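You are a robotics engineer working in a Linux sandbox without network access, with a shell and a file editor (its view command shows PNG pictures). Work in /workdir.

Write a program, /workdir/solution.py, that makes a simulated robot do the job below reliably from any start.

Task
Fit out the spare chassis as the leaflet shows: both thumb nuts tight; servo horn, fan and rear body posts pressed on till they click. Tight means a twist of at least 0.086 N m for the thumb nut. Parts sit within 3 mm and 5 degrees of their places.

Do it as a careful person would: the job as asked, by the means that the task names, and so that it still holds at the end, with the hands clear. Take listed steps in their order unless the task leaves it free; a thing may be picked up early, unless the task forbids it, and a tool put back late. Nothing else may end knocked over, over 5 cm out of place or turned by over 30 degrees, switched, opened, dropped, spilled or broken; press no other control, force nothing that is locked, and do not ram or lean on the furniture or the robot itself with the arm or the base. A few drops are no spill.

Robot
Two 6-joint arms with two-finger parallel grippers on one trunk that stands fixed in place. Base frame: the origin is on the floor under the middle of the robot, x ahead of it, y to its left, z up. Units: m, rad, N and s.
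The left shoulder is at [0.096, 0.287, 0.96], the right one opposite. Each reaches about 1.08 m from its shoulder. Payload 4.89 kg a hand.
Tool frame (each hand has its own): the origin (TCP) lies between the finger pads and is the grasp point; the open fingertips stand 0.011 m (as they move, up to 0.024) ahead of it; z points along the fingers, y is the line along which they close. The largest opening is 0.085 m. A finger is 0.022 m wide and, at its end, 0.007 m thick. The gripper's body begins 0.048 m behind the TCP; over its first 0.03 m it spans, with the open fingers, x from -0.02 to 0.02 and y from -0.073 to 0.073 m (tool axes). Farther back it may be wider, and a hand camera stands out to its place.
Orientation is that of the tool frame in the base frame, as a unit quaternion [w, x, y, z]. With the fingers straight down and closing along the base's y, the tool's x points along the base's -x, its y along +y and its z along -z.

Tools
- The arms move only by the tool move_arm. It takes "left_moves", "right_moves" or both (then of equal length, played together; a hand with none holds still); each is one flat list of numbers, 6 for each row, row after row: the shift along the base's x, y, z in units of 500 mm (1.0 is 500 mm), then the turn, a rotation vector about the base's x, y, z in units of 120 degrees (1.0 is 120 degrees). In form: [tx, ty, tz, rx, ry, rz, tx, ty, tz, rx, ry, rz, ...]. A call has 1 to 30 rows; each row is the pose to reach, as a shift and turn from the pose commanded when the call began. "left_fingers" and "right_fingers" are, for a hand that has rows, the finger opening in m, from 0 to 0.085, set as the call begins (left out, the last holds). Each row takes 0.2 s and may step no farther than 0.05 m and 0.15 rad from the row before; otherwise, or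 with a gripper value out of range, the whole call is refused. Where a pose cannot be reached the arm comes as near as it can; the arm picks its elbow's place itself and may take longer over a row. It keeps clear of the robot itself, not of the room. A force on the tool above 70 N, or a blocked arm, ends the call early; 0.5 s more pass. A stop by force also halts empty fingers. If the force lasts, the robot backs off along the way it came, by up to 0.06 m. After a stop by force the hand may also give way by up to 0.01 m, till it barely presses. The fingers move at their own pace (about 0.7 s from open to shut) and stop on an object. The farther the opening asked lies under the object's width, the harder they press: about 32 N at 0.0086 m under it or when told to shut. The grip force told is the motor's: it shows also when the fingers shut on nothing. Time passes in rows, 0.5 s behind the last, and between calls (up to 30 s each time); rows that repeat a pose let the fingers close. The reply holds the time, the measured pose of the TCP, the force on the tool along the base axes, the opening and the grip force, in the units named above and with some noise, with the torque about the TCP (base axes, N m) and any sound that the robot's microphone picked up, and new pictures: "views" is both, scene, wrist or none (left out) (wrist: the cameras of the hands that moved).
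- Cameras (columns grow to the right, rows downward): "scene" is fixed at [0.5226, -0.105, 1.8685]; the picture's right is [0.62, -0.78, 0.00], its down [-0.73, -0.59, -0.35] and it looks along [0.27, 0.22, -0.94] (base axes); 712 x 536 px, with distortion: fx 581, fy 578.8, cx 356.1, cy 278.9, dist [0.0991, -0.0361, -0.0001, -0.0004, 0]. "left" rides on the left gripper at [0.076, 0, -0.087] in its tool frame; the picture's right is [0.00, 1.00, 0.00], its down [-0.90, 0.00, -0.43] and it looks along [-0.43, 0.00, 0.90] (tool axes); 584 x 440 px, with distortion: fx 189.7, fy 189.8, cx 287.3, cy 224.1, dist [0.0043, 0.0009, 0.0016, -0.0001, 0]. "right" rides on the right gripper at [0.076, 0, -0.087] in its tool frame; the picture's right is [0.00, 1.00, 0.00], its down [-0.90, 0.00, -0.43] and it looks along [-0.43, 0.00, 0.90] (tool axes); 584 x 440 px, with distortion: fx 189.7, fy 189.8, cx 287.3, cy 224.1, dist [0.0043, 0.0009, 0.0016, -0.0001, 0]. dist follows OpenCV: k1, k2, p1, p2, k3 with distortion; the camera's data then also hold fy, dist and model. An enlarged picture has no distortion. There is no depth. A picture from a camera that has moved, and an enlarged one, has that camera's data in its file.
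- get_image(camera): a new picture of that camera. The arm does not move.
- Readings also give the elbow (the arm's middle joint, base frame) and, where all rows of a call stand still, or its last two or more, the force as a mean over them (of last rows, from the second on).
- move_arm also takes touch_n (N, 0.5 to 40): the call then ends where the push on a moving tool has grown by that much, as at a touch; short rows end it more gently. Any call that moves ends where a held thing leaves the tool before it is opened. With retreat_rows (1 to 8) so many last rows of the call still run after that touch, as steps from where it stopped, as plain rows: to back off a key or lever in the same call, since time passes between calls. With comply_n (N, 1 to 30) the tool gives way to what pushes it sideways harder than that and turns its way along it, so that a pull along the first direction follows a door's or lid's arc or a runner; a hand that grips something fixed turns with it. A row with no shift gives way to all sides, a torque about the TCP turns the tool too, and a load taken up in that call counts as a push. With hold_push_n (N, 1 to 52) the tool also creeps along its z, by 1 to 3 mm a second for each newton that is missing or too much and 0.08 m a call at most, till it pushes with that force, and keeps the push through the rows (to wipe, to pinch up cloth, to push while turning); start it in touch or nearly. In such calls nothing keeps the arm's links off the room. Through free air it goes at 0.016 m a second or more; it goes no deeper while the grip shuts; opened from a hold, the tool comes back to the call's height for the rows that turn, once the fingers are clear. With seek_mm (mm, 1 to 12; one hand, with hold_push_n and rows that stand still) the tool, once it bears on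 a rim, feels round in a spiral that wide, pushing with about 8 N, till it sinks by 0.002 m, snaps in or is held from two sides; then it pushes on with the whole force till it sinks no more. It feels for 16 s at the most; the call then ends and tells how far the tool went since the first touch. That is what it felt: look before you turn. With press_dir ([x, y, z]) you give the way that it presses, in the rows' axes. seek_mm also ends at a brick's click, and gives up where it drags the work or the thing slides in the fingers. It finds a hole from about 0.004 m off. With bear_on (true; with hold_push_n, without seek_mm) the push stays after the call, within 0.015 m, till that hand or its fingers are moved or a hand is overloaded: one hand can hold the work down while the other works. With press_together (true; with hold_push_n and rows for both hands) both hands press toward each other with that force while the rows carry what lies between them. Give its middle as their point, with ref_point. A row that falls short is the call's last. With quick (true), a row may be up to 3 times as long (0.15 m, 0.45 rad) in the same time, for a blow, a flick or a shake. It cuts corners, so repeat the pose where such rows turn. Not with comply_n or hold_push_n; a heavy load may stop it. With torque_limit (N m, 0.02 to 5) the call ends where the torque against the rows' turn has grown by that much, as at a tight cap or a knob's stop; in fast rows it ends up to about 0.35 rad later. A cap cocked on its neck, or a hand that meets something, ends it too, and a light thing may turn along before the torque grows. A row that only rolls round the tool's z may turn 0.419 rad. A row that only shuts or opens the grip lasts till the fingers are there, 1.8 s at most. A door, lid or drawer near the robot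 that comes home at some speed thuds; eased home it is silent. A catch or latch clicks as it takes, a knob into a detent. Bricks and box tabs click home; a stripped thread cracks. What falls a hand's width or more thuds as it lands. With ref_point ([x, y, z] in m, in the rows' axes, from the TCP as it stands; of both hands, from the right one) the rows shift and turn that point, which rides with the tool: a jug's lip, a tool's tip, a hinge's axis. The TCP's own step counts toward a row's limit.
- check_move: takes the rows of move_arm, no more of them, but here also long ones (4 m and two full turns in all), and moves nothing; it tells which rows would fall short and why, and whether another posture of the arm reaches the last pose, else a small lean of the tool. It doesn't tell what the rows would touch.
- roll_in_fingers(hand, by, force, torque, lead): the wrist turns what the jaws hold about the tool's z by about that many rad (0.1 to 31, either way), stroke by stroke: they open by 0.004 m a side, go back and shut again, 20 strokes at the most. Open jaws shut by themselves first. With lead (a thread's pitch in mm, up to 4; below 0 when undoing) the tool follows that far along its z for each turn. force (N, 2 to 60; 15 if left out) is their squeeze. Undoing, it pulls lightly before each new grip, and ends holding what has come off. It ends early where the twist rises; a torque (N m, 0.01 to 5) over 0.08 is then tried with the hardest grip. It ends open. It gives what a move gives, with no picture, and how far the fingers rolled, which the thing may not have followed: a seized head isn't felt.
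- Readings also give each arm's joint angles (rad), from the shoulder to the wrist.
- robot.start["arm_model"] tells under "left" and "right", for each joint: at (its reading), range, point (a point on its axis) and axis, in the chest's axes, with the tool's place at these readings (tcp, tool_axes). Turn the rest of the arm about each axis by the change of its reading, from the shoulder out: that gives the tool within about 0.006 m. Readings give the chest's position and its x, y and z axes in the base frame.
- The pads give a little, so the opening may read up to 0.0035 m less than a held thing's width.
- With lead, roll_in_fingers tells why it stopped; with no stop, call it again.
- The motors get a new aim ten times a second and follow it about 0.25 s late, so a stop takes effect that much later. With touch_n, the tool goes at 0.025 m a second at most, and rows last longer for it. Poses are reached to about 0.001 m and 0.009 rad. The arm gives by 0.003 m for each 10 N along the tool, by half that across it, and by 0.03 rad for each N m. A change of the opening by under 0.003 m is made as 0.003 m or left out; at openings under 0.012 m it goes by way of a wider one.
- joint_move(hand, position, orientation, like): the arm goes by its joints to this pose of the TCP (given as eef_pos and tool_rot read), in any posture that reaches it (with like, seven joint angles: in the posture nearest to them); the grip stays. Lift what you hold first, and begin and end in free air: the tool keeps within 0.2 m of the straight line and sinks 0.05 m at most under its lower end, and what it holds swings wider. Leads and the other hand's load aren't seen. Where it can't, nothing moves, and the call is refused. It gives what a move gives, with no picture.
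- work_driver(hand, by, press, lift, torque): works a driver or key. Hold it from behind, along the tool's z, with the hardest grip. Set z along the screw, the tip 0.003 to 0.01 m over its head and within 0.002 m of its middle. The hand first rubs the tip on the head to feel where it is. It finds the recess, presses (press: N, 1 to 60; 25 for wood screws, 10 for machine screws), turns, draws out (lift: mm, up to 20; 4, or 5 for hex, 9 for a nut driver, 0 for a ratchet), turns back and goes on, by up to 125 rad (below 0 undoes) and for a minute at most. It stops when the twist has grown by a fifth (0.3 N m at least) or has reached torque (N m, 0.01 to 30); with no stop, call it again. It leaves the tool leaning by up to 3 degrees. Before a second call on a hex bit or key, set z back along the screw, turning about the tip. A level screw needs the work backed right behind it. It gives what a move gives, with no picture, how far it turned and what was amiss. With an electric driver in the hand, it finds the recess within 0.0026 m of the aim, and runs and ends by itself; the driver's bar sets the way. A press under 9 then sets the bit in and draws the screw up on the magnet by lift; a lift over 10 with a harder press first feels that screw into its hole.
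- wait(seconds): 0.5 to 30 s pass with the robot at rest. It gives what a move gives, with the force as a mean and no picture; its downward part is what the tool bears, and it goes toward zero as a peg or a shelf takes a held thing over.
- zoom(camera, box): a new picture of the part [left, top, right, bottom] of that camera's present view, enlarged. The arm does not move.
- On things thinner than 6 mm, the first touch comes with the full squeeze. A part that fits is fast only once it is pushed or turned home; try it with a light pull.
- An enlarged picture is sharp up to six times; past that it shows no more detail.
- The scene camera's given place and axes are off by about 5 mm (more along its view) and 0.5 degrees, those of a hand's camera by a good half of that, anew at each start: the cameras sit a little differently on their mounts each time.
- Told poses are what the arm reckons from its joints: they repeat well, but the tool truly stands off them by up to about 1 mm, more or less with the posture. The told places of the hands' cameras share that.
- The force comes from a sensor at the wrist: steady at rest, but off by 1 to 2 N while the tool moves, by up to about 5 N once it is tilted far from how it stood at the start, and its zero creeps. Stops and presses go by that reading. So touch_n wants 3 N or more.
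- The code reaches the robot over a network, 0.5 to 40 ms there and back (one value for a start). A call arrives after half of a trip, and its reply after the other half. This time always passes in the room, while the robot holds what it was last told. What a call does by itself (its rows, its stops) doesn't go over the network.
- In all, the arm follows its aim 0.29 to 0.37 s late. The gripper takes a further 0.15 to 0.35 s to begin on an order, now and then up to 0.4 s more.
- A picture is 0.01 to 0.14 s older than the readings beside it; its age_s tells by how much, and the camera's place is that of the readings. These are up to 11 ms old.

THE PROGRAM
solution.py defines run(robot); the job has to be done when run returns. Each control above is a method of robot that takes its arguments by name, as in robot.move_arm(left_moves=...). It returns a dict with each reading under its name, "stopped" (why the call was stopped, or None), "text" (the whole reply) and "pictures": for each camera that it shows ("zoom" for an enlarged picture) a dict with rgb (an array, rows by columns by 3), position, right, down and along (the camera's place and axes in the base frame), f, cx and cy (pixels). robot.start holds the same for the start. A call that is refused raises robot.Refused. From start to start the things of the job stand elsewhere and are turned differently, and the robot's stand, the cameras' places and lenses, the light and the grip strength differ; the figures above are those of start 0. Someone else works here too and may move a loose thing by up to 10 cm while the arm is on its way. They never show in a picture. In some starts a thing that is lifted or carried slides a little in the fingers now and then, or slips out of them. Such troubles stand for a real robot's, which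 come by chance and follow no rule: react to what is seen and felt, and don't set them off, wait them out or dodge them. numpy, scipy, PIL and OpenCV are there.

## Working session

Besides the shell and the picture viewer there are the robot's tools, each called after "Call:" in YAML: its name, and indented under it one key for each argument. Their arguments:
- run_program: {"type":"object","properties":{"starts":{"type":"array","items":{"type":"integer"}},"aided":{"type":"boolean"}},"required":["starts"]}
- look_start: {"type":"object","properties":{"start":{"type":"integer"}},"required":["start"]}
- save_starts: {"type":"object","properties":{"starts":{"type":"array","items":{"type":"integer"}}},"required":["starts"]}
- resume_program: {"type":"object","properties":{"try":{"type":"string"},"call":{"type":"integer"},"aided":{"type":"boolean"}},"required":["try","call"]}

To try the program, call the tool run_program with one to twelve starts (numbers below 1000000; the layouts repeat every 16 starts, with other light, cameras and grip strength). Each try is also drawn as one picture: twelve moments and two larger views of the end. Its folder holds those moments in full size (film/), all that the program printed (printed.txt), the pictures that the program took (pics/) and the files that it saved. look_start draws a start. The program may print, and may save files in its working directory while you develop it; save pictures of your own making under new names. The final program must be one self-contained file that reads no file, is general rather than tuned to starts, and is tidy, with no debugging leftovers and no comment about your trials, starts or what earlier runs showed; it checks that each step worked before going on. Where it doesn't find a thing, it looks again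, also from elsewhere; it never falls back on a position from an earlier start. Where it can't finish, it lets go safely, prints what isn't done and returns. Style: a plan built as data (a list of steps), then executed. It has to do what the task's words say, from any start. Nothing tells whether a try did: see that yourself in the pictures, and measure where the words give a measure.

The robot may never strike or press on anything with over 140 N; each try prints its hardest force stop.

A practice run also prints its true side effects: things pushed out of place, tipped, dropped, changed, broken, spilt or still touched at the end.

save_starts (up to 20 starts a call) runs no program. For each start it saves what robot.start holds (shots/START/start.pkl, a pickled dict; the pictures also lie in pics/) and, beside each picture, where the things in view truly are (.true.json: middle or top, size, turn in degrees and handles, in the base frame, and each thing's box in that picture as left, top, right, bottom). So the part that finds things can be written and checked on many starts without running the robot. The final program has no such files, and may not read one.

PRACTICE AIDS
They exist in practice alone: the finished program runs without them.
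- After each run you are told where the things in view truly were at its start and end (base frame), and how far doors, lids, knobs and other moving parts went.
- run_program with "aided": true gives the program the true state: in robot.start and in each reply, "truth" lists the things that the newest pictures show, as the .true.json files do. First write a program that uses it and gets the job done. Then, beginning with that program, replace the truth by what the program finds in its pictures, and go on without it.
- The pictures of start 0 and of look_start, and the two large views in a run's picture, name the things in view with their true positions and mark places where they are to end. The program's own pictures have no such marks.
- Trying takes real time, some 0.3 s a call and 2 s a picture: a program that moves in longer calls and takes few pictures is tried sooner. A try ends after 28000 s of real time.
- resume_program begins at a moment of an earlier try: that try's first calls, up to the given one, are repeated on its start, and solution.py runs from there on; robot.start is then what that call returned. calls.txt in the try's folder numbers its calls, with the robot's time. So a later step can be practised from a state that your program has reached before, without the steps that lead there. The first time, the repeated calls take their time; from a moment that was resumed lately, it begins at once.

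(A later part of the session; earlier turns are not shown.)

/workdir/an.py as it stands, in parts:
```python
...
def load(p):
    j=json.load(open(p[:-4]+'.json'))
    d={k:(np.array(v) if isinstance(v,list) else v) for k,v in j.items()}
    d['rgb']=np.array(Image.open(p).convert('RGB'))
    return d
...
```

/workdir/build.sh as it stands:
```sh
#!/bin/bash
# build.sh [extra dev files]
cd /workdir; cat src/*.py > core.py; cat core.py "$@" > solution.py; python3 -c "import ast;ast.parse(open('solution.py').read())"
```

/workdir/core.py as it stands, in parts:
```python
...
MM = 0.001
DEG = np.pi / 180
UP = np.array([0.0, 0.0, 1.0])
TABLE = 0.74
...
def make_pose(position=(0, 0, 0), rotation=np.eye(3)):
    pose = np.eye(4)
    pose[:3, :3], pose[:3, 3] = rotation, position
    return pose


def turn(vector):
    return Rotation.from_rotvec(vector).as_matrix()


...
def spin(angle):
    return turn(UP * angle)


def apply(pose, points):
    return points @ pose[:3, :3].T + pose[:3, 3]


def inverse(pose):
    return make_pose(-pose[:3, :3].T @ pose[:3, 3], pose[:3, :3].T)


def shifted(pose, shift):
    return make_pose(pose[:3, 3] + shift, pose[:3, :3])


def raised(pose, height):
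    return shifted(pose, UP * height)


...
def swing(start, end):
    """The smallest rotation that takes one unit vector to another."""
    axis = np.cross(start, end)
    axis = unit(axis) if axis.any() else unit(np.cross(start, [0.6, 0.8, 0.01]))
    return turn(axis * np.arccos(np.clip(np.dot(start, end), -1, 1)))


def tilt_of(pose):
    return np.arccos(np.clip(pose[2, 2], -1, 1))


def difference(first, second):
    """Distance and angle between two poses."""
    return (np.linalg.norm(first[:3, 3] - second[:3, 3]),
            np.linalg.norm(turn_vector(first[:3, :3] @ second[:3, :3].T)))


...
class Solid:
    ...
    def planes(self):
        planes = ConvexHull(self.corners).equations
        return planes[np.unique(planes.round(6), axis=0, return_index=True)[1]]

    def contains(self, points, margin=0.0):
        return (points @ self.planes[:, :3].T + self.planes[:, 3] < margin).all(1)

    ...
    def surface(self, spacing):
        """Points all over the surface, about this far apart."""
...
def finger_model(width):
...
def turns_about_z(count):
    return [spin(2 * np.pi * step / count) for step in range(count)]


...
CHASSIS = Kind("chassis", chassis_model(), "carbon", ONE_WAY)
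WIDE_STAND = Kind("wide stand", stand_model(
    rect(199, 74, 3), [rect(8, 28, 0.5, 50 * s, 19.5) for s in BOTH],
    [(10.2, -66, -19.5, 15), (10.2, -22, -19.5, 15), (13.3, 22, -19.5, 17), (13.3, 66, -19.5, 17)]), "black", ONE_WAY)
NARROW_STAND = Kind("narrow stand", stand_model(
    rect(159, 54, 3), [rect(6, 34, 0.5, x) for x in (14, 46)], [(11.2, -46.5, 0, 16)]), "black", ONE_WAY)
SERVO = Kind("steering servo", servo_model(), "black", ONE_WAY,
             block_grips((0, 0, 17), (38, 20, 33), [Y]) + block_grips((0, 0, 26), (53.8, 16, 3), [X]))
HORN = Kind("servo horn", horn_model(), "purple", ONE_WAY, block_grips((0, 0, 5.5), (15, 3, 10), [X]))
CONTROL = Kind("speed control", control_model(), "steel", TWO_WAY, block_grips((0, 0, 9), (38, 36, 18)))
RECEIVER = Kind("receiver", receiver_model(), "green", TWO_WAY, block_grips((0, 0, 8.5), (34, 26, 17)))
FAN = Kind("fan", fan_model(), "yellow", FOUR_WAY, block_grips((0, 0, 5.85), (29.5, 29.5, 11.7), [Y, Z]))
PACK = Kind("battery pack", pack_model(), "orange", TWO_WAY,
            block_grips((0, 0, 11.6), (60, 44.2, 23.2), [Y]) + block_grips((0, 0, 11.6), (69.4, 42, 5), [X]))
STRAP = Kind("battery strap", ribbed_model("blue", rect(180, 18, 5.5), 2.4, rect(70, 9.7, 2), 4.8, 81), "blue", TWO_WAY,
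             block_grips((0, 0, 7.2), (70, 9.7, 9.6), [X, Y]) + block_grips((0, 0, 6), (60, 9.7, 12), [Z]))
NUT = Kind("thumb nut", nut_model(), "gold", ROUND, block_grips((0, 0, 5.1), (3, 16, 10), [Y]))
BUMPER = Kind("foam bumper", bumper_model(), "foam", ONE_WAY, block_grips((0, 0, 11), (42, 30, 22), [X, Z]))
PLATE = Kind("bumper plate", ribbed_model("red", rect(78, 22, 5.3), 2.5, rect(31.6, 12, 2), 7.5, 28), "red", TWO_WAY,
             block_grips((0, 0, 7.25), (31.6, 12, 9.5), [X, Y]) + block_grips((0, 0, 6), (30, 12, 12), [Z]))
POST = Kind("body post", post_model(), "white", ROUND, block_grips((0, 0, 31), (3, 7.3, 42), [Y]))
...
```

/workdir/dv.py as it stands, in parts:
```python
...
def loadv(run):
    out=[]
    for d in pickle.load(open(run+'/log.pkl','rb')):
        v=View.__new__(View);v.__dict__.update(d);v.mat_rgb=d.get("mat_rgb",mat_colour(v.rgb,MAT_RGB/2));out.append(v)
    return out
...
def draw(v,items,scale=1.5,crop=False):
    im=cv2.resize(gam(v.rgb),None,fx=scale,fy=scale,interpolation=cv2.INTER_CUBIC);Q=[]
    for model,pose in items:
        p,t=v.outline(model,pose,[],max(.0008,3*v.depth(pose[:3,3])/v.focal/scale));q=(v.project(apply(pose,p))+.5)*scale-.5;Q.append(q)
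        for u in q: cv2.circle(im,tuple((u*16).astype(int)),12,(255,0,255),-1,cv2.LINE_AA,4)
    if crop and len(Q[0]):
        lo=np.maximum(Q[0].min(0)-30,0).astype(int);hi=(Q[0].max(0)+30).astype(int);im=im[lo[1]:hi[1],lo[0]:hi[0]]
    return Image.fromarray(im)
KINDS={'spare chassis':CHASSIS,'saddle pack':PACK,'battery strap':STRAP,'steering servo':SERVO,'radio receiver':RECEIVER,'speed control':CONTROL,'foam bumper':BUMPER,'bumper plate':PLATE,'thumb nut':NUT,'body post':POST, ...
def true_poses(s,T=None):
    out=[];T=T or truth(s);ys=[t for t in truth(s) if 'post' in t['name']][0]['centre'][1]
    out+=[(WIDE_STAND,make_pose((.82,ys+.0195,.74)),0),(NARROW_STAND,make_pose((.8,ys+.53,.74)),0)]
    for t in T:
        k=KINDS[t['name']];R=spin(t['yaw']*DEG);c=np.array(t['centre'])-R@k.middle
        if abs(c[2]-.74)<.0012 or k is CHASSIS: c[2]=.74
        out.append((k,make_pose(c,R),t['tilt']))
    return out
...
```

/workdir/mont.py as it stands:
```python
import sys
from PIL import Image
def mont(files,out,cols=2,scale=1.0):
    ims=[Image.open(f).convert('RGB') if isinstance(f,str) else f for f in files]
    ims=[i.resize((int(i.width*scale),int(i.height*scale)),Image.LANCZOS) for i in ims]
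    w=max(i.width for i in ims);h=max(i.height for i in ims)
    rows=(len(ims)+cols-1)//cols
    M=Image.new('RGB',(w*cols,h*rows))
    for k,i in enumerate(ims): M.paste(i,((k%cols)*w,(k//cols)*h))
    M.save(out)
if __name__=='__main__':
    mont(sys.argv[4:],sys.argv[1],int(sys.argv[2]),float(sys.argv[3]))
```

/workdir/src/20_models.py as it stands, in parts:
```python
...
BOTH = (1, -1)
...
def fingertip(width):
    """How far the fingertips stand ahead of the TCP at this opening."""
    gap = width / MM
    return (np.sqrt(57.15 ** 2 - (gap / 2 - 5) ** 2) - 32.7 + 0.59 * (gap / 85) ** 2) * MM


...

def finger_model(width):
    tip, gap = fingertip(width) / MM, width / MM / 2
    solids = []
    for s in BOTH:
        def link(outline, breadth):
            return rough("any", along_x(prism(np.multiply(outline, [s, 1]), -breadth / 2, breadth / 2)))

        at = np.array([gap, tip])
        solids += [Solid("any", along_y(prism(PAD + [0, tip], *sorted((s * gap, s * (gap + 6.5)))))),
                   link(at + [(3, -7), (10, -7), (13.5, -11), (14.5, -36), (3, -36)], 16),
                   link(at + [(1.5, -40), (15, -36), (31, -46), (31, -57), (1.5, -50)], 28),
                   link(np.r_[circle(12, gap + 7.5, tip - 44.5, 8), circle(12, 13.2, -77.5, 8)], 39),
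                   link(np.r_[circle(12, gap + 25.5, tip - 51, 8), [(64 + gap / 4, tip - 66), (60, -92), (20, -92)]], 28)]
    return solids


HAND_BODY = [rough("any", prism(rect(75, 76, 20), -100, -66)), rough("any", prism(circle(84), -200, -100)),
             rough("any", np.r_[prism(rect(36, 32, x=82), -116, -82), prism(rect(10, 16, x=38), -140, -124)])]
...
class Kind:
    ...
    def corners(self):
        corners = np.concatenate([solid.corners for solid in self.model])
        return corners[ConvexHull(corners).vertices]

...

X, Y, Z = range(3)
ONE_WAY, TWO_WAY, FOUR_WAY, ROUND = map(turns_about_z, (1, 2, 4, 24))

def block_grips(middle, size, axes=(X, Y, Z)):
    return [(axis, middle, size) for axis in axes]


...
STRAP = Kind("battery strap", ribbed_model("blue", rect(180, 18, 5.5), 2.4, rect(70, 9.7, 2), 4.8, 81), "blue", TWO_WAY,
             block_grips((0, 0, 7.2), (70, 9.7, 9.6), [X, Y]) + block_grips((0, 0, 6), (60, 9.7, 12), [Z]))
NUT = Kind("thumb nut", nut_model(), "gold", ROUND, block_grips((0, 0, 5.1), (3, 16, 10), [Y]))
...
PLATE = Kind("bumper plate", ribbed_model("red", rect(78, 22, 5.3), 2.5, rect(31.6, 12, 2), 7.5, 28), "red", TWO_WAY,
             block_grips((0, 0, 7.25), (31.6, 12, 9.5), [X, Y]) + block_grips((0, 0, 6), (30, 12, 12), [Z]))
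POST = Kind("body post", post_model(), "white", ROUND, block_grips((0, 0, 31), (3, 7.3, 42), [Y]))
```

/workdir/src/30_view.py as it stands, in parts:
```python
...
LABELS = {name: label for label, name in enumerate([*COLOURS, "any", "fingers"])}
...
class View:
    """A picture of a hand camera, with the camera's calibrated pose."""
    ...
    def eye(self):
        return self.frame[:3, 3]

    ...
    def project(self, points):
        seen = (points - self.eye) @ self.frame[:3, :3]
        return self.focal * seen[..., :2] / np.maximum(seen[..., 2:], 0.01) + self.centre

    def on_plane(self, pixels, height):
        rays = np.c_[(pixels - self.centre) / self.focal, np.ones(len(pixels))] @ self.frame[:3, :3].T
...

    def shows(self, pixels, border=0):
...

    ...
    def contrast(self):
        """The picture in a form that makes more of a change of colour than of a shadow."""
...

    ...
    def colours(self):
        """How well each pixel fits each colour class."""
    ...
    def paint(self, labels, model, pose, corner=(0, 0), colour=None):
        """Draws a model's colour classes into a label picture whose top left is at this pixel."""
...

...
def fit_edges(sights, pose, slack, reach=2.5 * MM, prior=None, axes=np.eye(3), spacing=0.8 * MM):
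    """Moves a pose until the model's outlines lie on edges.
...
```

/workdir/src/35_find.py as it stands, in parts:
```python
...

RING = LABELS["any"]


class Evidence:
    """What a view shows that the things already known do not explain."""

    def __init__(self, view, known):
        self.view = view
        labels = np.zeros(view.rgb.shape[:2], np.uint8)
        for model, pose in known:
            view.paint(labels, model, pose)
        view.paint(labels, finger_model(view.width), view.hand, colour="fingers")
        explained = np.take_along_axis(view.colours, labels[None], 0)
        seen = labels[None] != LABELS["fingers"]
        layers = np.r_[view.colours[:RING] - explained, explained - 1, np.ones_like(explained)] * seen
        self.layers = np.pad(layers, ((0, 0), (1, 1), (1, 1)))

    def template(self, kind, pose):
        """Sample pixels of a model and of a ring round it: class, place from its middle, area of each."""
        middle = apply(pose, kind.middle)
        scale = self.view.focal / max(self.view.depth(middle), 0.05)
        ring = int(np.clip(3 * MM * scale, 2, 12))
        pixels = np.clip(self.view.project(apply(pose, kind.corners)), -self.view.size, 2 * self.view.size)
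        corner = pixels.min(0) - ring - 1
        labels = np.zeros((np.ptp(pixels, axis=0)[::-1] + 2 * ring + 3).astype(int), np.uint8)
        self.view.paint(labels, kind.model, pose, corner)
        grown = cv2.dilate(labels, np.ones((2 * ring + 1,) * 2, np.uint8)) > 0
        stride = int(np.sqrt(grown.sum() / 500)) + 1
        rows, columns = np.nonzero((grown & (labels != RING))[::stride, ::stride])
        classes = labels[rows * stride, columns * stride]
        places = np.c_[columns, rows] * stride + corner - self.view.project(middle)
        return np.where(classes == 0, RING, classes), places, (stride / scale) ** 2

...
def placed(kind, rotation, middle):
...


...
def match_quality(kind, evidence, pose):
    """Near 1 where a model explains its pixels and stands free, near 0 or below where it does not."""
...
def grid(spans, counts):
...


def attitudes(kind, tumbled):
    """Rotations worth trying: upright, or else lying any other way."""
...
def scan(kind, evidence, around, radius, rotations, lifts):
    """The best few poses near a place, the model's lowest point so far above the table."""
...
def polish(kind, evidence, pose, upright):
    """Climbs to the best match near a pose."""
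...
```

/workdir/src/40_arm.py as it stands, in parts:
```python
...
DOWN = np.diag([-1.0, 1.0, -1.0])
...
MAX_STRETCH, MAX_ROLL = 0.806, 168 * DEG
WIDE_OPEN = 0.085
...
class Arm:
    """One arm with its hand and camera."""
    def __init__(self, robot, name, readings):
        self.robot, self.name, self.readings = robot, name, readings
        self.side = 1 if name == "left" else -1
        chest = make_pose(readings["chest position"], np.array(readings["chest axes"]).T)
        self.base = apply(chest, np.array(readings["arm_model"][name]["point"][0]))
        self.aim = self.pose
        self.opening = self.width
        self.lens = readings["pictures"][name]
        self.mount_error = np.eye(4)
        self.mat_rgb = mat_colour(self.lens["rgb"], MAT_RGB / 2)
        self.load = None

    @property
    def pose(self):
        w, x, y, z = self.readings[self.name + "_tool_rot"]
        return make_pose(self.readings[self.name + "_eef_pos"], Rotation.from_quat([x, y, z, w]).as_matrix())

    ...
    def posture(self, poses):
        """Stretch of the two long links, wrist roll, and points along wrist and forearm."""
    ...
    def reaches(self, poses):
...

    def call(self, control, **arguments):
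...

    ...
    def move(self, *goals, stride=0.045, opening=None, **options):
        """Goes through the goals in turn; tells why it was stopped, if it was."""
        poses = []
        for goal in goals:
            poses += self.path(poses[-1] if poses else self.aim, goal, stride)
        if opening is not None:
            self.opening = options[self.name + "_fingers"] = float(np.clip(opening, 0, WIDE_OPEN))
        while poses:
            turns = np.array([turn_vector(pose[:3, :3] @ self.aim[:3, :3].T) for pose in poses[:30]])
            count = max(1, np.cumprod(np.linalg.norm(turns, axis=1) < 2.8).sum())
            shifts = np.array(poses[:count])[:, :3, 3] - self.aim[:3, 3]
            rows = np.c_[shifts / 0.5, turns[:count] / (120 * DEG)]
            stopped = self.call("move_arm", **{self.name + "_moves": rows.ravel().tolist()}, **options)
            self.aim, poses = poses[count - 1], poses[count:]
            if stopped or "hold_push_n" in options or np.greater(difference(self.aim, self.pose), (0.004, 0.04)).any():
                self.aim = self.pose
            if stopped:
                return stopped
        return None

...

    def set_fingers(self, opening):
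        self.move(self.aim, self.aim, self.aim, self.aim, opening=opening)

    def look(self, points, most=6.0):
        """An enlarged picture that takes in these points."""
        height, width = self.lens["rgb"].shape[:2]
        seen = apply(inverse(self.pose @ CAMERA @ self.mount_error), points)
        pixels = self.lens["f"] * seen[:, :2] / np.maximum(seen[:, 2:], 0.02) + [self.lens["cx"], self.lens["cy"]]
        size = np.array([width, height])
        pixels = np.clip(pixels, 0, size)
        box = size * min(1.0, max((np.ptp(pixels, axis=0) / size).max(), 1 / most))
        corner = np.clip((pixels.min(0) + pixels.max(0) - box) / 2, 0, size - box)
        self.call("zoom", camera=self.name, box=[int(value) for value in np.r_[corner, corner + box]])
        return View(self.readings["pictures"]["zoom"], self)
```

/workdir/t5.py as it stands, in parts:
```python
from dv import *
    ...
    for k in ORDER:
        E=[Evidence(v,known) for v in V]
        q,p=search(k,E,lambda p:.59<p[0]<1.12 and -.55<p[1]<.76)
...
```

```bash
cd /workdir && python3 - <<'E'
s=open('/workdir/src/35_find.py').read()
s=s.replace('''    def __init__(self, view, known):
        self.view = view''','''    def __init__(self, view, known, largest=0.07):
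        self.view = view''')
s=s.replace('''        seen = labels[None] != LABELS["fingers"]
''','''        self.hidden = labels == LABELS["fingers"]
        strange = ((labels == 0) & (explained[0] < 0.5)) | self.hidden
        span = int(min(largest * view.focal / (view.eye[2] - TABLE), 900))
        self.clutter = cv2.morphologyEx(strange.astype(np.uint8), cv2.MORPH_OPEN, np.ones((span, span), np.uint8))
        self.clutter = cv2.dilate(self.clutter, np.ones((span // 5,) * 2, np.uint8)).astype(bool) & strange
        seen = ~(self.hidden | self.clutter)
''')
s+='''
def fins_crosswise(views, pose):
    """Whether the speed control's fins run across the x of this pose."""
    along, across = 0.0, 0.0
    for view in views:
        top = apply(pose, grid((11 * MM, 11 * MM, 0), (60, 60, 1)) + UP * 18 * MM).reshape(60, 60, 3)
        patch = cv2.remap(view.contrast.sum(2), view.project(top).astype(np.float32), None, cv2.INTER_LINEAR)
        along, across = along + patch.mean(0).var(), across + patch.mean(1).var()
    return along > across


def refine(kind, evidence, pose, others):
    """Fits a rough pose to the edges; gives a merit of up to about 1, and the pose."""
    sights = [(item.view, kind.model, others + [(finger_model(item.view.width), item.view.hand)]) for item in evidence]
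    spacing = max(0.6 * MM, kind.radius / 50)
    starts = [pose]
    if kind is CONTROL and fins_crosswise([item.view for item in evidence], pose):
        starts = [pose @ make_pose(rotation=spin(np.pi / 2))]
    if tilt_of(pose) < 20 * DEG:
        level = placed(kind, swing(starts[0][:3, 2], UP) @ starts[0][:3, :3], apply(pose, kind.middle))
        starts += [level] + [raised(level, TABLE - level[2, 3])] * int(level[2, 3] < TABLE + 4 * MM)
    slacks = ((3, 3, 3, 10, 10, 10), (3, 3, 3, 0.02, 0.02, 10), (3, 3, 0.1, 0.02, 0.02, 10))
    fits = [fit_edges(sights, start, slack, spacing=spacing) for start, slack in zip(starts, slacks)]
    return max(((0.6 * (share + bonus) + 0.5 * match_quality(kind, evidence, pose), pose)
                for (pose, share), bonus in zip(fits, (0, 0.03, 0.06))), key=lambda match: match[0])


def locate(kind, evidence, guess, others, radius):
    """The exact pose of a part that close views show near a guess: merit and pose."""
    middle = apply(guess, kind.middle)
    lowest = apply(guess, kind.corners)[:, 2].min() - TABLE
    lifts = np.unique(np.r_[0, 6 * MM, 14 * MM, max(lowest, 0)].round(3))
    best = refine(kind, evidence, polish(kind, evidence, guess, False)[1], others)
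    for tumbled in (False, True):
        if best[0] < GOOD_MERIT or (kind is SERVO and not tumbled):
            for pose in scan(kind, evidence, middle, radius, attitudes(kind, tumbled), lifts)[:4 if tumbled else 2]:
                best = max(best, refine(kind, evidence, polish(kind, evidence, pose, False)[1], others),
                           key=lambda match: match[0])
    return best

'''
s=s.replace('RING = LABELS["any"]\n','RING = LABELS["any"]\nGOOD_MERIT = 0.85\n')
open('/workdir/src/35_find.py','w').write(s)
E
./build.sh; sed -i 's/E=\[Evidence(v,known) for v in V\]/E=[Evidence(v,known,1 if k is CHASSIS else .12 if "stand" in k.name else .07) for v in V]/' t5.py
cat > t6.py <<'E'
from dv import *
import time
I=[]
for s in(15,8,25,4,1,0):
    V=[v for v in loadv(f'runs/011_start{s}') if v.name not in('survey','pads')];T=true_poses(s)
    for i,(k,p,tl) in enumerate(T):
        W=[v for v in V if KINDS[v.name] is k and np.linalg.norm(v.project(apply(p,k.middle))-v.size/2)<70][:2]
        if len(W)<2: continue
        known=[(a.model,b) for j,(a,b,c) in enumerate(T) if j!=i and c<2];t0=time.time()
        E=[Evidence(v,known) for v in W]
        m,q=locate(k,E,shifted(p,np.array([.003,-.002,0])),[x for x in known if np.linalg.norm(x[1][:3,3]-p[:3,3])<.12],.012)
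        print(s,k.name,'true T',tl,'T %.0f'%(tilt_of(q)/DEG),'m %.2f q %.2f'%(m,match_quality(k,E,q)),((apply(q,k.middle)-apply(p,k.middle))*1000).round(1),'%.0fs'%(time.time()-t0))
        if tl>1: I+=[draw(v,[(k.model,q)],1,True) for v in W]
for i in I: i.thumbnail((200,330))
mont(I,'v/a.png',8)
E
python3 t5.py 15 8 25 4 1 0 & python3 t6.py; wait
```

```text
15 thumb nut true T 90 T 87 m 1.00 q 0.91 [-0.4  0.2 -1.2] 8s
15 thumb nut true T 38 T 35 m 1.03 q 0.95 [-0.1  0.7 -0.4] 1s
8 battery strap true T 7 T 0 m 0.85 q 0.73 [ 5.2  0.7 -7.8] 3s
8 thumb nut true T 0 T 0 m 0.97 q 0.89 [-0.1  0.3 -0.7] 1s
8 thumb nut true T 42 T 39 m 1.01 q 0.93 [0.1 0.  0.5] 1s
25 battery strap true T 108 T 110 m 0.84 q 0.77 [ 0.9  0.7 -0. ] 16s
25 thumb nut true T 0 T 0 m 0.96 q 0.84 [ 0.5  0.2 -1. ] 1s
25 thumb nut true T 0 T 0 m 0.96 q 0.88 [ 0.7  0.1 -0.4] 1s
4 bumper plate true T 6 T 7 m 1.00 q 0.88 [0.3 0.  1.5] 1s
4 thumb nut true T 0 T 0 m 0.94 q 0.89 [-0.2 -0.  -0.2] 1s
4 thumb nut true T 0 T 3 m 0.96 q 0.93 [-0.1  0.   0.4] 1s
1 battery strap true T 3 T 8 m 0.85 q 0.90 [-0.3  1.1  0.5] 1s
1 thumb nut true T 0 T 0 m 0.83 q 0.75 [ 0.6  0.1 -0.4] 6s
0 thumb nut true T 0 T 4 m 0.97 q 0.92 [ 0.9 -0.2 -0.5] 0s
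0 thumb nut true T 0 T 0 m 1.01 q 0.94 [ 0.6 -0.3 -1.1] 0s
15  chas:0.73(2,0) stan:0.50(1,1) stan:0.83(2,0) bump:0.76(8,1) pack:0.57(1,1) pack:0.53(2,1) stra:0.60(4,0) plat:0.57(3,1) serv:0.57(1,2) cont:0.58(3,4) rece:0.80(1,2) fan:0.32(0,1) horn:0.58(3,9) post:0.68(1,5) post:0.61(2,6) nut:0.57(4,7,T) nut:0.28(6,4,T) 52s
8  chas:0.72(1,1) stan:0.61(2,1) stan:0.81(2,1) bump:0.90(2,1) pack:0.51(1,2) pack:0.48(0,2) stra:0.62(4,0,T) plat:0.48(1,4) serv:0.55(2,2) cont:0.67(0,2) rece:0.84(2,4) fan:0.21(8,6) horn:0.57(3,0) post:0.67(1,7) post:0.59(1,5) nut:0.75(1,2) nut:0.57(3,2,T) 52s
25  chas:0.80(2,0) stan:0.67(1,0) stan:0.83(1,0) bump:0.87(2,2) pack:0.50(0,2) pack:0.44(1,1) stra:0.53(6,1,T) plat:0.50(1,2) serv:0.69(0,2) cont:0.63(1,2) rece:0.84(1,1) fan:0.18(2,1) horn:0.66(2,0) post:0.67(1,4) post:0.65(1,1) nut:0.35(2,1) nut:0.24(1,1) 29s
4  chas:0.78(1,0) stan:0.82(1,2) stan:0.71(2,0) bump:0.80(1,1) pack:0.65(1,4) battery pack:none stra:0.38(2,3) plat:0.55(5,2,T) serv:0.49(1,1) cont:0.68(2,0) rece:0.90(2,1) fan:0.25(2,5) horn:0.57(2,0) post:0.66(1,7) post:0.64(1,6) nut:0.73(3,7) nut:0.42(3,4) 34s
1  chas:0.80(1,1) stan:0.74(1,1) stan:0.81(1,2) bump:0.86(3,1) pack:0.51(2,2) pack:0.48(1,3) stra:0.68(3,1,T) plat:0.51(1,0) serv:0.67(1,2) cont:0.74(1,4) rece:0.86(2,2) fan:0.26(2,2) horn:0.47(2,4) post:0.74(1,0) post:0.72(1,1) nut:0.73(1,1) nut:0.39(1,2) 35s
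0  chas:0.80(2,0) stan:0.50(1,1) stan:0.79(1,0) bump:0.76(2,2) pack:0.59(2,0) pack:0.56(2,1) stra:0.34(4,1) plat:0.55(0,2) serv:0.64(1,4) cont:0.62(1,85) rece:0.87(1,2) fan:0.31(3,5) horn:0.62(2,4) post:0.66(1,5) post:0.65(315,5) nut:0.31(2,7) nut:0.22(2,3) 37s
```

```bash
cd /workdir && python3 - <<'E'
s=open('/workdir/src/35_find.py').read()
a=s.index('    def __init__(self, view, known, largest');b=s.index('    def template(')
s=s[:a]+'''    def __init__(self, view, known, largest=None):
        self.view = view
        labels = np.zeros(view.rgb.shape[:2], np.uint8)
        for model, pose in known:
            view.paint(labels, model, pose)
        view.paint(labels, finger_model(view.width), view.hand, colour="fingers")
        explained = np.take_along_axis(view.colours, labels[None], 0)
        self.hidden = self.clutter = labels == LABELS["fingers"]
        if largest:
            self.clutter = self.hidden | self.surroundings((labels == 0) & (explained[0] < 0.5), largest)
        layers = np.r_[view.colours[:RING] - explained, explained - 1, np.ones_like(explained)] * ~self.clutter
        self.layers = np.pad(layers, ((0, 0), (1, 1), (1, 1)))

    def surroundings(self, strange, largest):
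        """The pixels off the mat, and those of bulky things at the back of the table."""
        view = self.view
        familiar = cv2.morphologyEx((~strange & ~self.hidden).astype(np.uint8), cv2.MORPH_OPEN, np.ones((9, 9), np.uint8))
        if not familiar.any():
            return strange
        off_mat = cv2.fillConvexPoly(np.ones_like(familiar), cv2.convexHull(cv2.findNonZero(familiar)), 0)
        rows, columns = np.indices(strange.shape).reshape(2, -1)
        at_back = view.on_plane(np.c_[columns, rows], TABLE)[:, 0].reshape(strange.shape) > BACK_OF_TABLE
        span = int(largest * view.focal / (view.eye[2] - TABLE))
        bulky = cv2.morphologyEx(((strange | self.hidden) & at_back).astype(np.uint8) | off_mat, cv2.MORPH_OPEN,
                                 np.ones((span, span), np.uint8))
        bulky = cv2.dilate(bulky, np.ones((span // 3,) * 2, np.uint8)) & at_back
        return (bulky | cv2.dilate(off_mat, np.ones((9, 9), np.uint8))).astype(bool) & strange

'''+s[b:]
s=s.replace("GOOD_MERIT = 0.85\n","GOOD_MERIT = 0.85\nBACK_OF_TABLE = 0.92\n")
open('/workdir/src/35_find.py','w').write(s)
s=open('/workdir/src/20_models.py').read()
s=s.replace('''def block_grips(middle, size, axes=(X, Y, Z)):''','''def block_grips(middle, size, axes=(X, Y)):''').replace("X, Y, Z = range(3)","X, Y = 0, 1")
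s=s.replace(" + block_grips((0, 0, 6), (60, 9.7, 12), [Z])","").replace(" + block_grips((0, 0, 6), (30, 12, 12), [Z])","").replace("[Y, Z]","[Y]").replace("[X, Z]","[X]").replace(", [X, Y])",")")
s=s.replace("def finger_model(width):","@lru_cache(maxsize=64)\ndef finger_model(width):")
open('/workdir/src/20_models.py','w').write(s)
E
cat > src/50_plan.py <<'E'

# ---------------------------------------------------------------------------- planning grasps

MAP_CORNER, MAP_SHAPE = np.array([0.25, -0.85]), (1150, 1900)
SIDE_ROOM = ((1, 2.0), (2, 0.8), (3, 0.3), (5, 0.0))  # millimetres left beside the fingers, and their cost
CARRY_HEIGHT = TABLE + 0.095


def cells(points, size=1):
    index = ((points[..., :2] - MAP_CORNER) / (size * MM) + 0.5).astype(np.int32)
    return tuple(np.clip(index[..., axis], 0, MAP_SHAPE[axis] // size - 1) for axis in (0, 1))


def disc(radius):
    return (np.hypot(*np.mgrid[-radius:radius + 1, -radius:radius + 1]) <= radius + 0.3).astype(np.uint8)


@lru_cache(maxsize=64)
def hand_points(gap_mm):
    """Points on the fingertips' corners, all over the fingers, and on the rest of the hand."""
    fingers = finger_model(gap_mm * MM)
    tips = np.concatenate([solid.corners for solid in fingers if solid.exact])
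    slim = [solid.surface((2 if solid.corners[:, 2].max() > fingertip(gap_mm * MM) - 0.02 else 4) * MM) for solid in fingers]
    return tips[tips[:, 2] > 0][::2], np.concatenate(slim), np.concatenate([solid.surface(7 * MM) for solid in HAND_BODY])


class Relief:
    """The height of everything on the table, a cell to the millimetre."""

    def __init__(self, known, clutter):
        heights = np.kron(clutter, np.ones((10, 10), np.float32))
        for model, pose in known:
            for solid in model:
                if not solid.is_mark:
                    self.add(heights, solid, pose)
        self.widened = {room: cv2.dilate(heights, disc(room)) for room, _ in SIDE_ROOM}
        self.coarse = heights.reshape(-1, 10, MAP_SHAPE[1] // 10, 10).max((1, 3))
        self.for_links = [(cv2.dilate(self.coarse, disc(radius)), below) for radius, below in ((4, 0.068), (7, 0.045))]

    @staticmethod
    def add(heights, solid, pose):
        rows, columns = cells(apply(pose, solid.corners))
        window = np.s_[rows.min():rows.max() + 1, columns.min():columns.max() + 1]
        places = np.moveaxis(np.mgrid[window], 0, -1) * MM + MAP_CORNER - pose[:2, 3]
        normals = solid.planes[:, :3] @ pose[:3, :3].T
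        slopes = np.where(abs(normals[:, 2]) < 1e-4, 1e-4, normals[:, 2])
        levels = (0.2 * MM - solid.planes[:, 3] - places @ normals[:, :2].T) / slopes + pose[2, 3]
        top, bottom = levels[..., slopes > 0].min(-1), levels[..., slopes < 0].max(-1)
        heights[window] = np.maximum(heights[window], np.where(top > bottom, top, 0))

    def above(self, points, room, margin=1.2 * MM):
        return (points[..., 2] > self.widened[room][cells(points)] + margin).all(-1)

    def links_clear(self, arm, poses):
        joints = arm.posture(poses)[2]
        return np.all([(joints[..., 2] > heights[cells(joints, 10)] + below).all(-1)
                       for heights, below in self.for_links], 0)

    def crowding(self, pose, *gaps):
        """What it costs to have the hand here with these openings; infinite where it would touch."""
        points = [hand_points(round(gap / MM)) for gap in gaps]
        fingers = apply(pose, np.concatenate([part[1] for part in points]))
        if not self.above(apply(pose, points[0][2]), 5, 4 * MM):
            return np.inf
        cost = next((cost for room, cost in SIDE_ROOM[::-1] if self.above(fingers, room)), np.inf)
        return cost + 0.3 * (not self.above(fingers, 1, 2.4 * MM))


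@lru_cache(maxsize=None)
def grasps_of(kind):
    """The ways to hold a part: poses of the TCP in its frame, widths, costs and families."""
    poses, widths, costs, families = [], [], [], []
    for axis, middle, size in kind.grips:
        middle, size = np.array(middle) * MM, np.array(size) * MM
        patch = grid(size / 2 * (np.arange(3) != axis), np.where(np.arange(3) == axis, 1, 17))
        area = np.prod(np.delete(size, axis))
        full_area = np.prod(np.minimum(np.delete(size, axis), (22 * MM, 14 * MM)))
        for sign in BOTH[:2 if len(kind.symmetries) == 1 else 1]:
            for angle in np.arange(-180, 180, 7.5) * DEG:
                closing = np.eye(3)[axis] * sign
                along = turn(closing * angle) @ -UP
                rotation = np.c_[np.cross(closing, along), closing, along]
                across, _, deep = (patch @ rotation).T
                for depth in np.arange(deep.min() + 4 * MM, min(deep.max() + 5 * MM, deep.min() + 0.04), 1.0 * MM):
                    for aside in np.array([0, 4, -4, 8, -8, 12, -12, 16, -16]) * MM:
                        outside = np.maximum(np.c_[abs(across - aside) - 5.9 * MM, deep - depth + 5 * MM], 0)
                        touched = (np.linalg.norm(outside, axis=1) < 5 * MM) & (deep > depth - 36 * MM)
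                        hold = np.sqrt(touched.mean() * area / full_area)
                        if hold > 0.52:
                            off_centre = np.linalg.norm(patch[touched].mean(0)[:2])
                            tcp = middle + aside * rotation[:, 0] + (depth - fingertip(size[axis])) * along
                            poses.append(make_pose(tcp, rotation))
                            widths.append(size[axis])
                            costs.append(5 * max(0.0, 1 - hold) + 120 * off_centre + 20 * abs(aside) + 8 * size[axis])
                            families.append(hash((axis, sign, angle)))
    return tuple(map(np.array, (poses, widths, costs, families)))


def lean_of(poses):
    return np.arccos(np.clip(-poses[..., 2, 2], -1, 1))


class Station:
    """The cost of having an arm's hand at a part, for every grasp and every pose the part may have."""

    def __init__(self, arm, relief, kind, grasps, poses, pose_costs, spares, lean_limit, lean_cost, lift):
        self.relief, self.spares = relief, spares
        self.poses = np.array(poses)
        self.grasps, self.widths = (column[grasps] for column in grasps_of(kind)[:2])
        axes = np.einsum("pk,gkj->gpj", self.poses[:, 2, :3], self.grasps[:, :3, :3])
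        self.bounds = np.full(axes.shape[:2], np.inf)
        index = np.nonzero((-axes[..., 2] > np.cos(lean_limit)) & (abs(axes[..., 1]) < 0.45))
        hands = self.poses[index[1]] @ self.grasps[index[0]]
        lifted = hands.copy()
        lifted[:, 2, 3] += lift
        fit = arm.reaches(hands) & arm.reaches(lifted) & relief.links_clear(arm, hands)
        for width in np.unique(self.widths):
            chosen = fit & (self.widths[index[0]] == width)
            tips = hand_points(round(width / MM))[0] @ hands[chosen, :3, :3].swapaxes(1, 2) + hands[chosen, None, :3, 3]
            fit[chosen] = relief.above(tips, 1)
        stretch, roll, _ = arm.posture(hands)
        costs = (lean_cost * lean_of(hands) / DEG + 30 * np.maximum(stretch - 0.775, 0) + 0.1 * abs(roll) ** 2 / 2
                 + np.broadcast_to(pose_costs, len(poses))[index[1]])
        self.bounds[index] = np.where(fit, costs, np.inf)

    def best(self, grasp):
        """Cost, pose of the part and opening of the fingers for the best way to use a grasp here."""
        best, width = (np.inf, None, None), self.widths[grasp]
        for option in np.argsort(self.bounds[grasp])[:40]:
            for spare, cost in self.spares:
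                cost += self.bounds[grasp, option]
                if cost < best[0] and width + spare <= WIDE_OPEN:
                    cost += self.relief.crowding(self.poses[option] @ self.grasps[grasp], width, width + spare)
                    if cost < best[0]:
                        best = (cost, self.poses[option], width + spare)
        return best


@dataclass
class Route:
    """How one arm takes a part from one pose to another."""
    cost: float
    arm: Arm
    grasp: np.ndarray
    width: float
    source: np.ndarray
    opening: float
    target: np.ndarray
    release: float


def clears_part(kind, grasp, width):
    points = hand_points(round(width / MM) + 2)
    points = apply(grasp, np.concatenate(points[1:]))
    points = points[(abs(points - kind.middle) < kind.size / 2 + MM).all(1)]
    return not any(solid.contains(points, 0.7 * MM).any() for solid in kind.model if not solid.is_mark)


def best_route(arm, relief, kind, pose, targets, target_costs, lean_limit, lean_cost, lift):
    """The cheapest grasp that serves both where a part is and at one of the targets, or None."""
    poses, widths, costs, families = grasps_of(kind)
    sources = [pose @ make_pose(rotation=symmetry) for symmetry in kind.symmetries]
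    spares = ((12 * MM, 0.0), (8 * MM, 0.3), (5 * MM, 0.8))

    def source_station(grasps):
        return Station(arm, relief, kind, grasps, sources, 0, spares, 62 * DEG, 0.01, 0.08)

    upright = np.array(targets)[:, 2, :3]
    usable = np.flatnonzero((poses[:, :3, 2] @ np.unique(upright.round(3), axis=0).T).min(1) < -np.cos(lean_limit))
    bounds = source_station(usable).bounds.min(1) + costs[usable]
    usable = usable[np.argsort(bounds)[:np.isfinite(bounds).sum()]]
    if len(targets) > 100:
        shortlist = {}
        for grasp in usable:
            members = shortlist.setdefault(families[grasp], [])
            if len(members) < 5 and clears_part(kind, poses[grasp], widths[grasp]):
                members.append(grasp)
        usable = np.array([grasp for members in shortlist.values() for grasp in members], int)
    if not len(usable):
        return None
    source = source_station(usable)
    target = Station(arm, relief, kind, usable, targets, target_costs, ((8 * MM, 0.0), (4 * MM, 0.1)),
                     lean_limit, lean_cost, lift)
    bounds = costs[usable] + source.bounds.min(1) + target.bounds.min(1)
    best = None
    for index in np.argsort(bounds)[:600]:
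        grasp = usable[index]
        if bounds[index] >= (best.cost - 0.05 if best else np.inf):
            break
        if clears_part(kind, poses[grasp], widths[grasp]):
            take = source.best(index)
            leave = target.best(index) if take[1] is not None else take
            cost = costs[grasp] + take[0] + leave[0]
            if cost < (best.cost if best else np.inf):
                best = Route(cost, arm, poses[grasp], widths[grasp], *take[1:], *leave[1:])
    return best

E
./build.sh; python3 t5.py 4 0 & cat > t7.py <<'E'
from dv import *
import time
for k in KINDS.values():
    if k.grips: t=time.time();print(k.name,len(grasps_of(k)[0]),'%.1f'%(time.time()-t),end='; ')
print([len(x) for x in hand_points(20)])
E
python3 t7.py; wait
```

```text
battery pack 20061 2.2; battery strap 12420 1.5; steering servo 33252 3.6; receiver 19436 2.2; speed control 21854 1.9; foam bumper 22996 1.5; bumper plate 12304 1.6; thumb nut 2740 0.4; body post 8998 1.0; servo horn 5480 0.7; fan 7960 0.9; [20, 5192, 1559]
4  chas:0.78(1,0) stan:0.82(1,2) stan:0.71(2,0) bump:0.80(1,1) pack:0.65(1,4) pack:0.62(1,1) stra:0.38(2,3) plat:0.55(5,2,T) serv:0.49(1,1) cont:0.68(2,0) rece:0.90(2,1) fan:0.25(2,5) horn:0.57(2,0) post:0.66(1,7) post:0.64(1,6) nut:0.73(3,7) nut:0.42(3,4) 51s
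0  chas:0.80(2,0) stan:0.50(1,1) stan:0.79(1,0) bump:0.76(2,2) pack:0.59(2,0) pack:0.56(2,1) stra:0.34(4,1) plat:0.55(0,2) serv:0.64(1,4) cont:0.62(1,85) rece:0.87(1,2) fan:0.31(3,5) horn:0.62(2,4) post:0.66(1,5) post:0.59(1,5) nut:0.31(2,7) nut:0.22(2,3) 52s
```

```bash
cd /workdir && python3 - <<'E'
s=open('/workdir/src/40_arm.py').read()
s=s.replace('''        self.aim = self.pose
        self.opening = self.width
''','''        self.offset = np.zeros(3)
        self.aim = self.pose
''')
s=s.replace('''        return make_pose(self.readings[self.name + "_eef_pos"], Rotation''','''        return make_pose(self.readings[self.name + "_eef_pos"] - self.offset, Rotation''')
s=s.replace("self.opening = options[self.name","options[self.name").replace("        self.load = None\n","")
s=s.replace('''        height, width = self.lens["rgb"].shape[:2]
''','''        self.call("wait", seconds=0.5)
        height, width = self.lens["rgb"].shape[:2]
''')
s=s.replace('''        return View(self.readings["pictures"]["zoom"], self)
''','''        view = View(self.readings["pictures"]["zoom"], self)
        drift = self.pose[:3, 3] - view.hand[:3, 3]
        self.offset, self.aim = self.offset + drift, shifted(self.aim, -drift)
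        return view
''')
s=s.replace('''    def set_fingers(''','''    def settle(self, goal, **options):
        """Goes to a pose and takes out what the joints' friction leaves."""
        stopped = self.move(goal, **options)
        for _ in range(2):
            miss = goal[:3, 3] - self.pose[:3, 3]
            if not stopped and np.hypot(*miss[:2]) > 0.25 * MM:
                stopped = self.move(shifted(self.aim, miss * [0.8, 0.8, 0]), **options)
        return stopped

    def lower(self, height, touch=4.0):
        """Sinks straight down to this height of the TCP; tells whether it touched something first."""
        return self.move(raised(self.aim, height - self.pose[2, 3]), stride=3 * MM, touch_n=touch)

    def set_fingers(''')
open('/workdir/src/40_arm.py','w').write(s)
E
cat > src/60_bench.py <<'E'

# ---------------------------------------------------------------------------- the plan

@dataclass
class Step:
    """One part to fit: its place on the chassis (mm, degrees) and how it is made fast.

    entry is how far above its place it first meets what takes it. A part that sits on
    another names that one's kind as its base, and its place is then in that one's frame.
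    """
    name: str
    kind: Kind
    position: tuple
    entry: float
    fastening: str = "rest"
    yaw: float = 0.0
    base: Kind = CHASSIS

    @property
    def place(self):
        return make_pose(np.array(self.position) * MM, spin(self.yaw * DEG))


PLAN = [
    Step("steering servo", SERVO, (-66, 45, 4), 12),
    Step("servo horn", HORN, (-10, 0, 36.2), 5, "click", base=SERVO),
    Step("speed control", CONTROL, (33, 45, 4), 4),
    Step("receiver", RECEIVER, (-15, 45, 4), 4),
    Step("fan", FAN, (0, 0, 18), 3, "click", base=CONTROL),
    Step("front battery pack", PACK, (-36.2, -46.5, 4), 4),
    Step("rear battery pack", PACK, (36.2, -46.5, 4), 4),
    Step("battery strap", STRAP, (0, -46.5, 27.8), 11.2),
    Step("front thumb nut", NUT, (-81, -46.5, 30.2), 8.8, "screw"),
    Step("rear thumb nut", NUT, (81, -46.5, 30.2), 8.8, "screw"),
    Step("foam bumper", BUMPER, (-179, 0, 4), 68),
    Step("bumper plate", PLATE, (-174, 0, 26), 46, yaw=90),
    Step("motor side body post", POST, (158.4, 27.1, 44.5), 10, "click"),
    Step("battery side body post", POST, (158.4, -27.1, 44.5), 10, "click"),
]
SEARCH_ORDER = [CHASSIS, WIDE_STAND, NARROW_STAND, BUMPER, PACK, PACK, STRAP, PLATE, SERVO, CONTROL, RECEIVER,
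                FAN, HORN, POST, POST, NUT, NUT]


# ---------------------------------------------------------------------------- what is where

@dataclass(eq=False)
class Thing:
    kind: Kind
    pose: np.ndarray = None
    step: Step = None

    @property
    def middle(self):
        return apply(self.pose, self.kind.middle)

    def box(self, margin):
        """Points round the thing, for framing a picture."""
        return (apply(self.pose, self.kind.corners)[:, None] + grid((margin, margin, 0), (2, 2, 1))).reshape(-1, 3)


class Bench:
    """The things on the table, as last seen."""

    def __init__(self):
        self.things = [Thing(kind) for kind in SEARCH_ORDER]
        self.chassis = self.things[0]
        self.mat = None
        self.clutter = np.full(np.array(MAP_SHAPE) // 10, TABLE, np.float32)

    def known(self, *without, near=None):
        """Placed models, from the lowest up; with near, only those about that thing."""
        things = [thing for thing in self.things if thing.pose is not None and thing not in without and (
            near is None or np.linalg.norm(thing.middle - near.middle) < thing.kind.radius + near.kind.radius + 0.05)]
        things.sort(key=lambda thing: (bool(thing.kind.grips), thing.pose[2, 3]))
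        return [(thing.kind.model, thing.pose) for thing in things]

    def relief(self, *without):
        return Relief(self.known(*without), self.clutter)

    def on_table(self, place, margin=0.0):
        return cv2.pointPolygonTest(self.mat, (float(place[0]), float(place[1])), True) > margin

    def base_of(self, step):
        return next(thing for thing in self.things if thing.kind is step.base)

    def place_of(self, step):
        return self.base_of(step).pose @ step.place

    def move_chassis(self, pose):
        change = pose @ inverse(self.chassis.pose)
        for thing in self.things:
            if thing is self.chassis or (thing.step and thing.pose is not None):
                thing.pose = change @ thing.pose

    def map_mat(self, views):
        places = []
        for view in views:
            teal = cv2.erode((view.colours[LABELS["mat"]] > 0.5).astype(np.uint8), np.ones((7, 7), np.uint8))
            places.append(view.on_plane(np.argwhere(teal)[::7, ::-1], TABLE)[:, :2])
        self.mat = cv2.convexHull(np.concatenate(places).astype(np.float32))

    def map_clutter(self, views):
        """Takes all the back of the table for a wall where no view shows it free."""
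        places = np.moveaxis(np.indices(self.clutter.shape), 0, -1) * 10 * MM + MAP_CORNER + 5 * MM
        places = np.dstack([places, np.full(self.clutter.shape, TABLE)])
        free = places[..., 0] < BACK_OF_TABLE + 0.04
        for view in views:
            pixels = view.project(places)
            columns, rows = np.moveaxis(np.clip(pixels, 0, view.size - 1).astype(int), -1, 0)
            free |= view.shows(pixels) & ~Evidence(view, self.known(), 0.07).clutter[rows, columns]
        self.clutter[:] = np.where(free, TABLE, TABLE + 0.35)

    def resting_places(self, relief, kind, finishers, towards):
        """Poses, upright on the bare mat, where a part can be taken again with the fingers straight down."""
        spots = grid((0.16, 0.5, 0), (17, 51, 1)) + [0.78, 0.15, TABLE]
        spots = spots[[self.on_table(spot, kind.radius * 0.6 + 0.025) for spot in spots]]
        hands = np.array([make_pose(spot, DOWN) for spot in spots])
        spots = spots[np.min([arm.posture(hands)[0] for arm in finishers], 0) < 0.76]
        footprint = grid((*kind.size[:2] / 2 + 0.022, 0), (13, 13, 1)) + kind.middle * [1, 1, 0]
        poses = []
        for rotation in turns_about_z(24):
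            bare = spots[(relief.coarse[cells(spots[:, None] + footprint @ rotation.T, 10)] < TABLE + MM).all(1)]
            chosen = []
            for spot in bare[np.argsort(np.linalg.norm(bare - towards, axis=1))]:
                if len(chosen) < 14 and all(np.linalg.norm(spot - other) > 0.07 for other in chosen):
                    chosen.append(spot)
            poses += [make_pose(spot, rotation) for spot in chosen]
        return poses

    def route(self, arms, part, step):
        """The best way on for a part, and whether it leads to the part's place or to a stop on the mat."""
        kind, relief, place = part.kind, self.relief(part), self.place_of(step)
        places = [place @ make_pose(rotation=symmetry) for symmetry in kind.symmetries]
        lean_limit = (1 if step.fastening == "screw" else 40 if kind is POST else 16) * DEG
        lift = CARRY_HEIGHT - place[2, 3] + 0.01

        def cheapest(routes):
            return min(filter(None, routes), key=lambda route: route.cost, default=None)

        def direct(pose):
            return cheapest(best_route(arm, relief, kind, pose, places, 0, lean_limit, 0.1, lift) for arm in arms)

        route = direct(part.pose)
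        if route or kind is POST:
            return route, True
        above = make_pose(place[:3, 3] + UP * lift, DOWN)
        finishers = [arm for arm in arms if arm.posture(above)[0] < MAX_STRETCH] or arms
        rests = self.resting_places(relief, kind, finishers, (part.middle + place[:3, 3]) / 2)
        for tilt in (0, 15, 30, 90)[:1 if tilt_of(part.pose) < 45 * DEG else 3 if tilt_of(part.pose) < 115 * DEG else 4]:
            tips = [turn(axis * s * tilt * DEG) for axis in np.eye(3)[:2] for s in BOTH][:4 if tilt else 1]
            for _ in range(3):
                targets = [rest @ make_pose(-UP * (kind.corners @ tip[2]).min(), tip) for rest in rests for tip in tips]
                costs = [2 * np.linalg.norm(target[:3, 3] - place[:3, 3]) for target in targets]
                route = targets and cheapest(best_route(arm, relief, kind, part.pose, targets, costs, 62 * DEG, 0.02, 0.09)
                                             for arm in arms)
                if not route:
                    break
                if tilt or direct(route.target):
                    return route, False
                rests = [rest for rest in rests if difference(rest, route.target)[0] > 0.04]
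        return None, False

E
./build.sh; cat > t8.py <<'E'
from dv import *
import time
S0=pickle.load(open('shots/0/start.pkl','rb'));A=[Arm(None,h,dict(S0)) for h in('left','right')]
for s in map(int,sys.argv[1:]):
    B=Bench();B.mat=np.float32([[.58,-.6],[1.2,-.6],[1.2,.8],[.58,.8]])[:,None];B.clutter[84:]=1.09
    for k,p,t in true_poses(s):
        th=next(x for x in B.things if x.kind is k and x.pose is None);th.pose=p
        if t>20: th.pose=placed(k,p[:3,:3]@turn([t*DEG,0,0]),apply(p,k.middle))
    o=''
    for st in PLAN:
        t0=time.time();part=next(x for x in B.things if x.kind is st.kind and not x.step);o+=' '+st.name.split()[-1][:4]+':'
        for k in range(3):
            r,fin=B.route(A,part,st)
            if not r: o+='NONE';break
            o+='%s%.0f/%.0f(%.1f)'%(r.arm.name[0],lean_of(r.source@r.grasp)/DEG,lean_of(r.target@r.grasp)/DEG,r.cost);part.pose=r.target
            if fin: break
            if tilt_of(r.target)<.6: part.pose=make_pose(np.r_[r.target[:2,3],TABLE],swing(r.target[:3,2],UP)@r.target[:3,:3])
        if time.time()-t0>8: o+='[%.0fs]'%(time.time()-t0)
        part.step=st;part.pose=B.place_of(st)
    print(s,o,flush=True)
E
export OMP_NUM_THREADS=1 OPENBLAS_NUM_THREADS=1; time (python3 t8.py 0 9 & python3 t8.py 6 1; wait)
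```

```text
6  serv:l8/8(1.5) horn:l0/0(1.6) cont:l0/0(1.7) rece:l0/0(1.3) fan:l45/45(4.7)l0/0(2.0) pack:r0/0(3.0) pack:l0/0(2.7) stra:r8/8(2.2) nut:l0/0(1.0) nut:r0/0(1.1) bump:NONE[18s] plat:l0/0(0.8) post:r0/0(0.1) post:r8/8(1.0)
0  serv:l0/0(0.3) horn:l0/0(1.6) cont:l8/8(1.3)l0/0(1.8)[9s] rece:l0/0(1.3) fan:r8/8(3.8) pack:r0/0(2.8) pack:r0/0(2.8) stra:l0/0(0.8) nut:l0/0(1.0) nut:r0/0(1.0) bump:NONE[16s] plat:l0/0(0.9) post:r0/0(0.1) post:r0/0(0.5)
9  serv:l0/0(0.3) horn:l0/0(1.6) cont:l8/8(2.6) rece:l15/15(1.7)l0/0(1.4) fan:l30/30(3.3)l0/0(2.1) pack:r15/15(4.8) pack:r38/38(3.0)l0/0(2.8) stra:l18/60(5.4)l0/0(0.7) nut:l0/0(1.0) nut:r0/0(1.0) bump:NONE[14s] plat:l0/0(1.2) post:r0/0(0.1) post:r0/0(0.1)
1  serv:l0/0(0.2) horn:l0/0(2.0) cont:l0/0(1.7) rece:l0/0(1.7) fan:l8/8(3.7) pack:l15/15(5.7) pack:l8/8(4.3) stra:l0/0(0.7) nut:l0/0(3.1) nut:l0/0(1.2) bump:NONE[29s] plat:l8/8(1.8) post:l0/0(0.5) post:l8/8(1.5)
real	1m35.831s
user	3m0.130s
sys	0m1.434s
```

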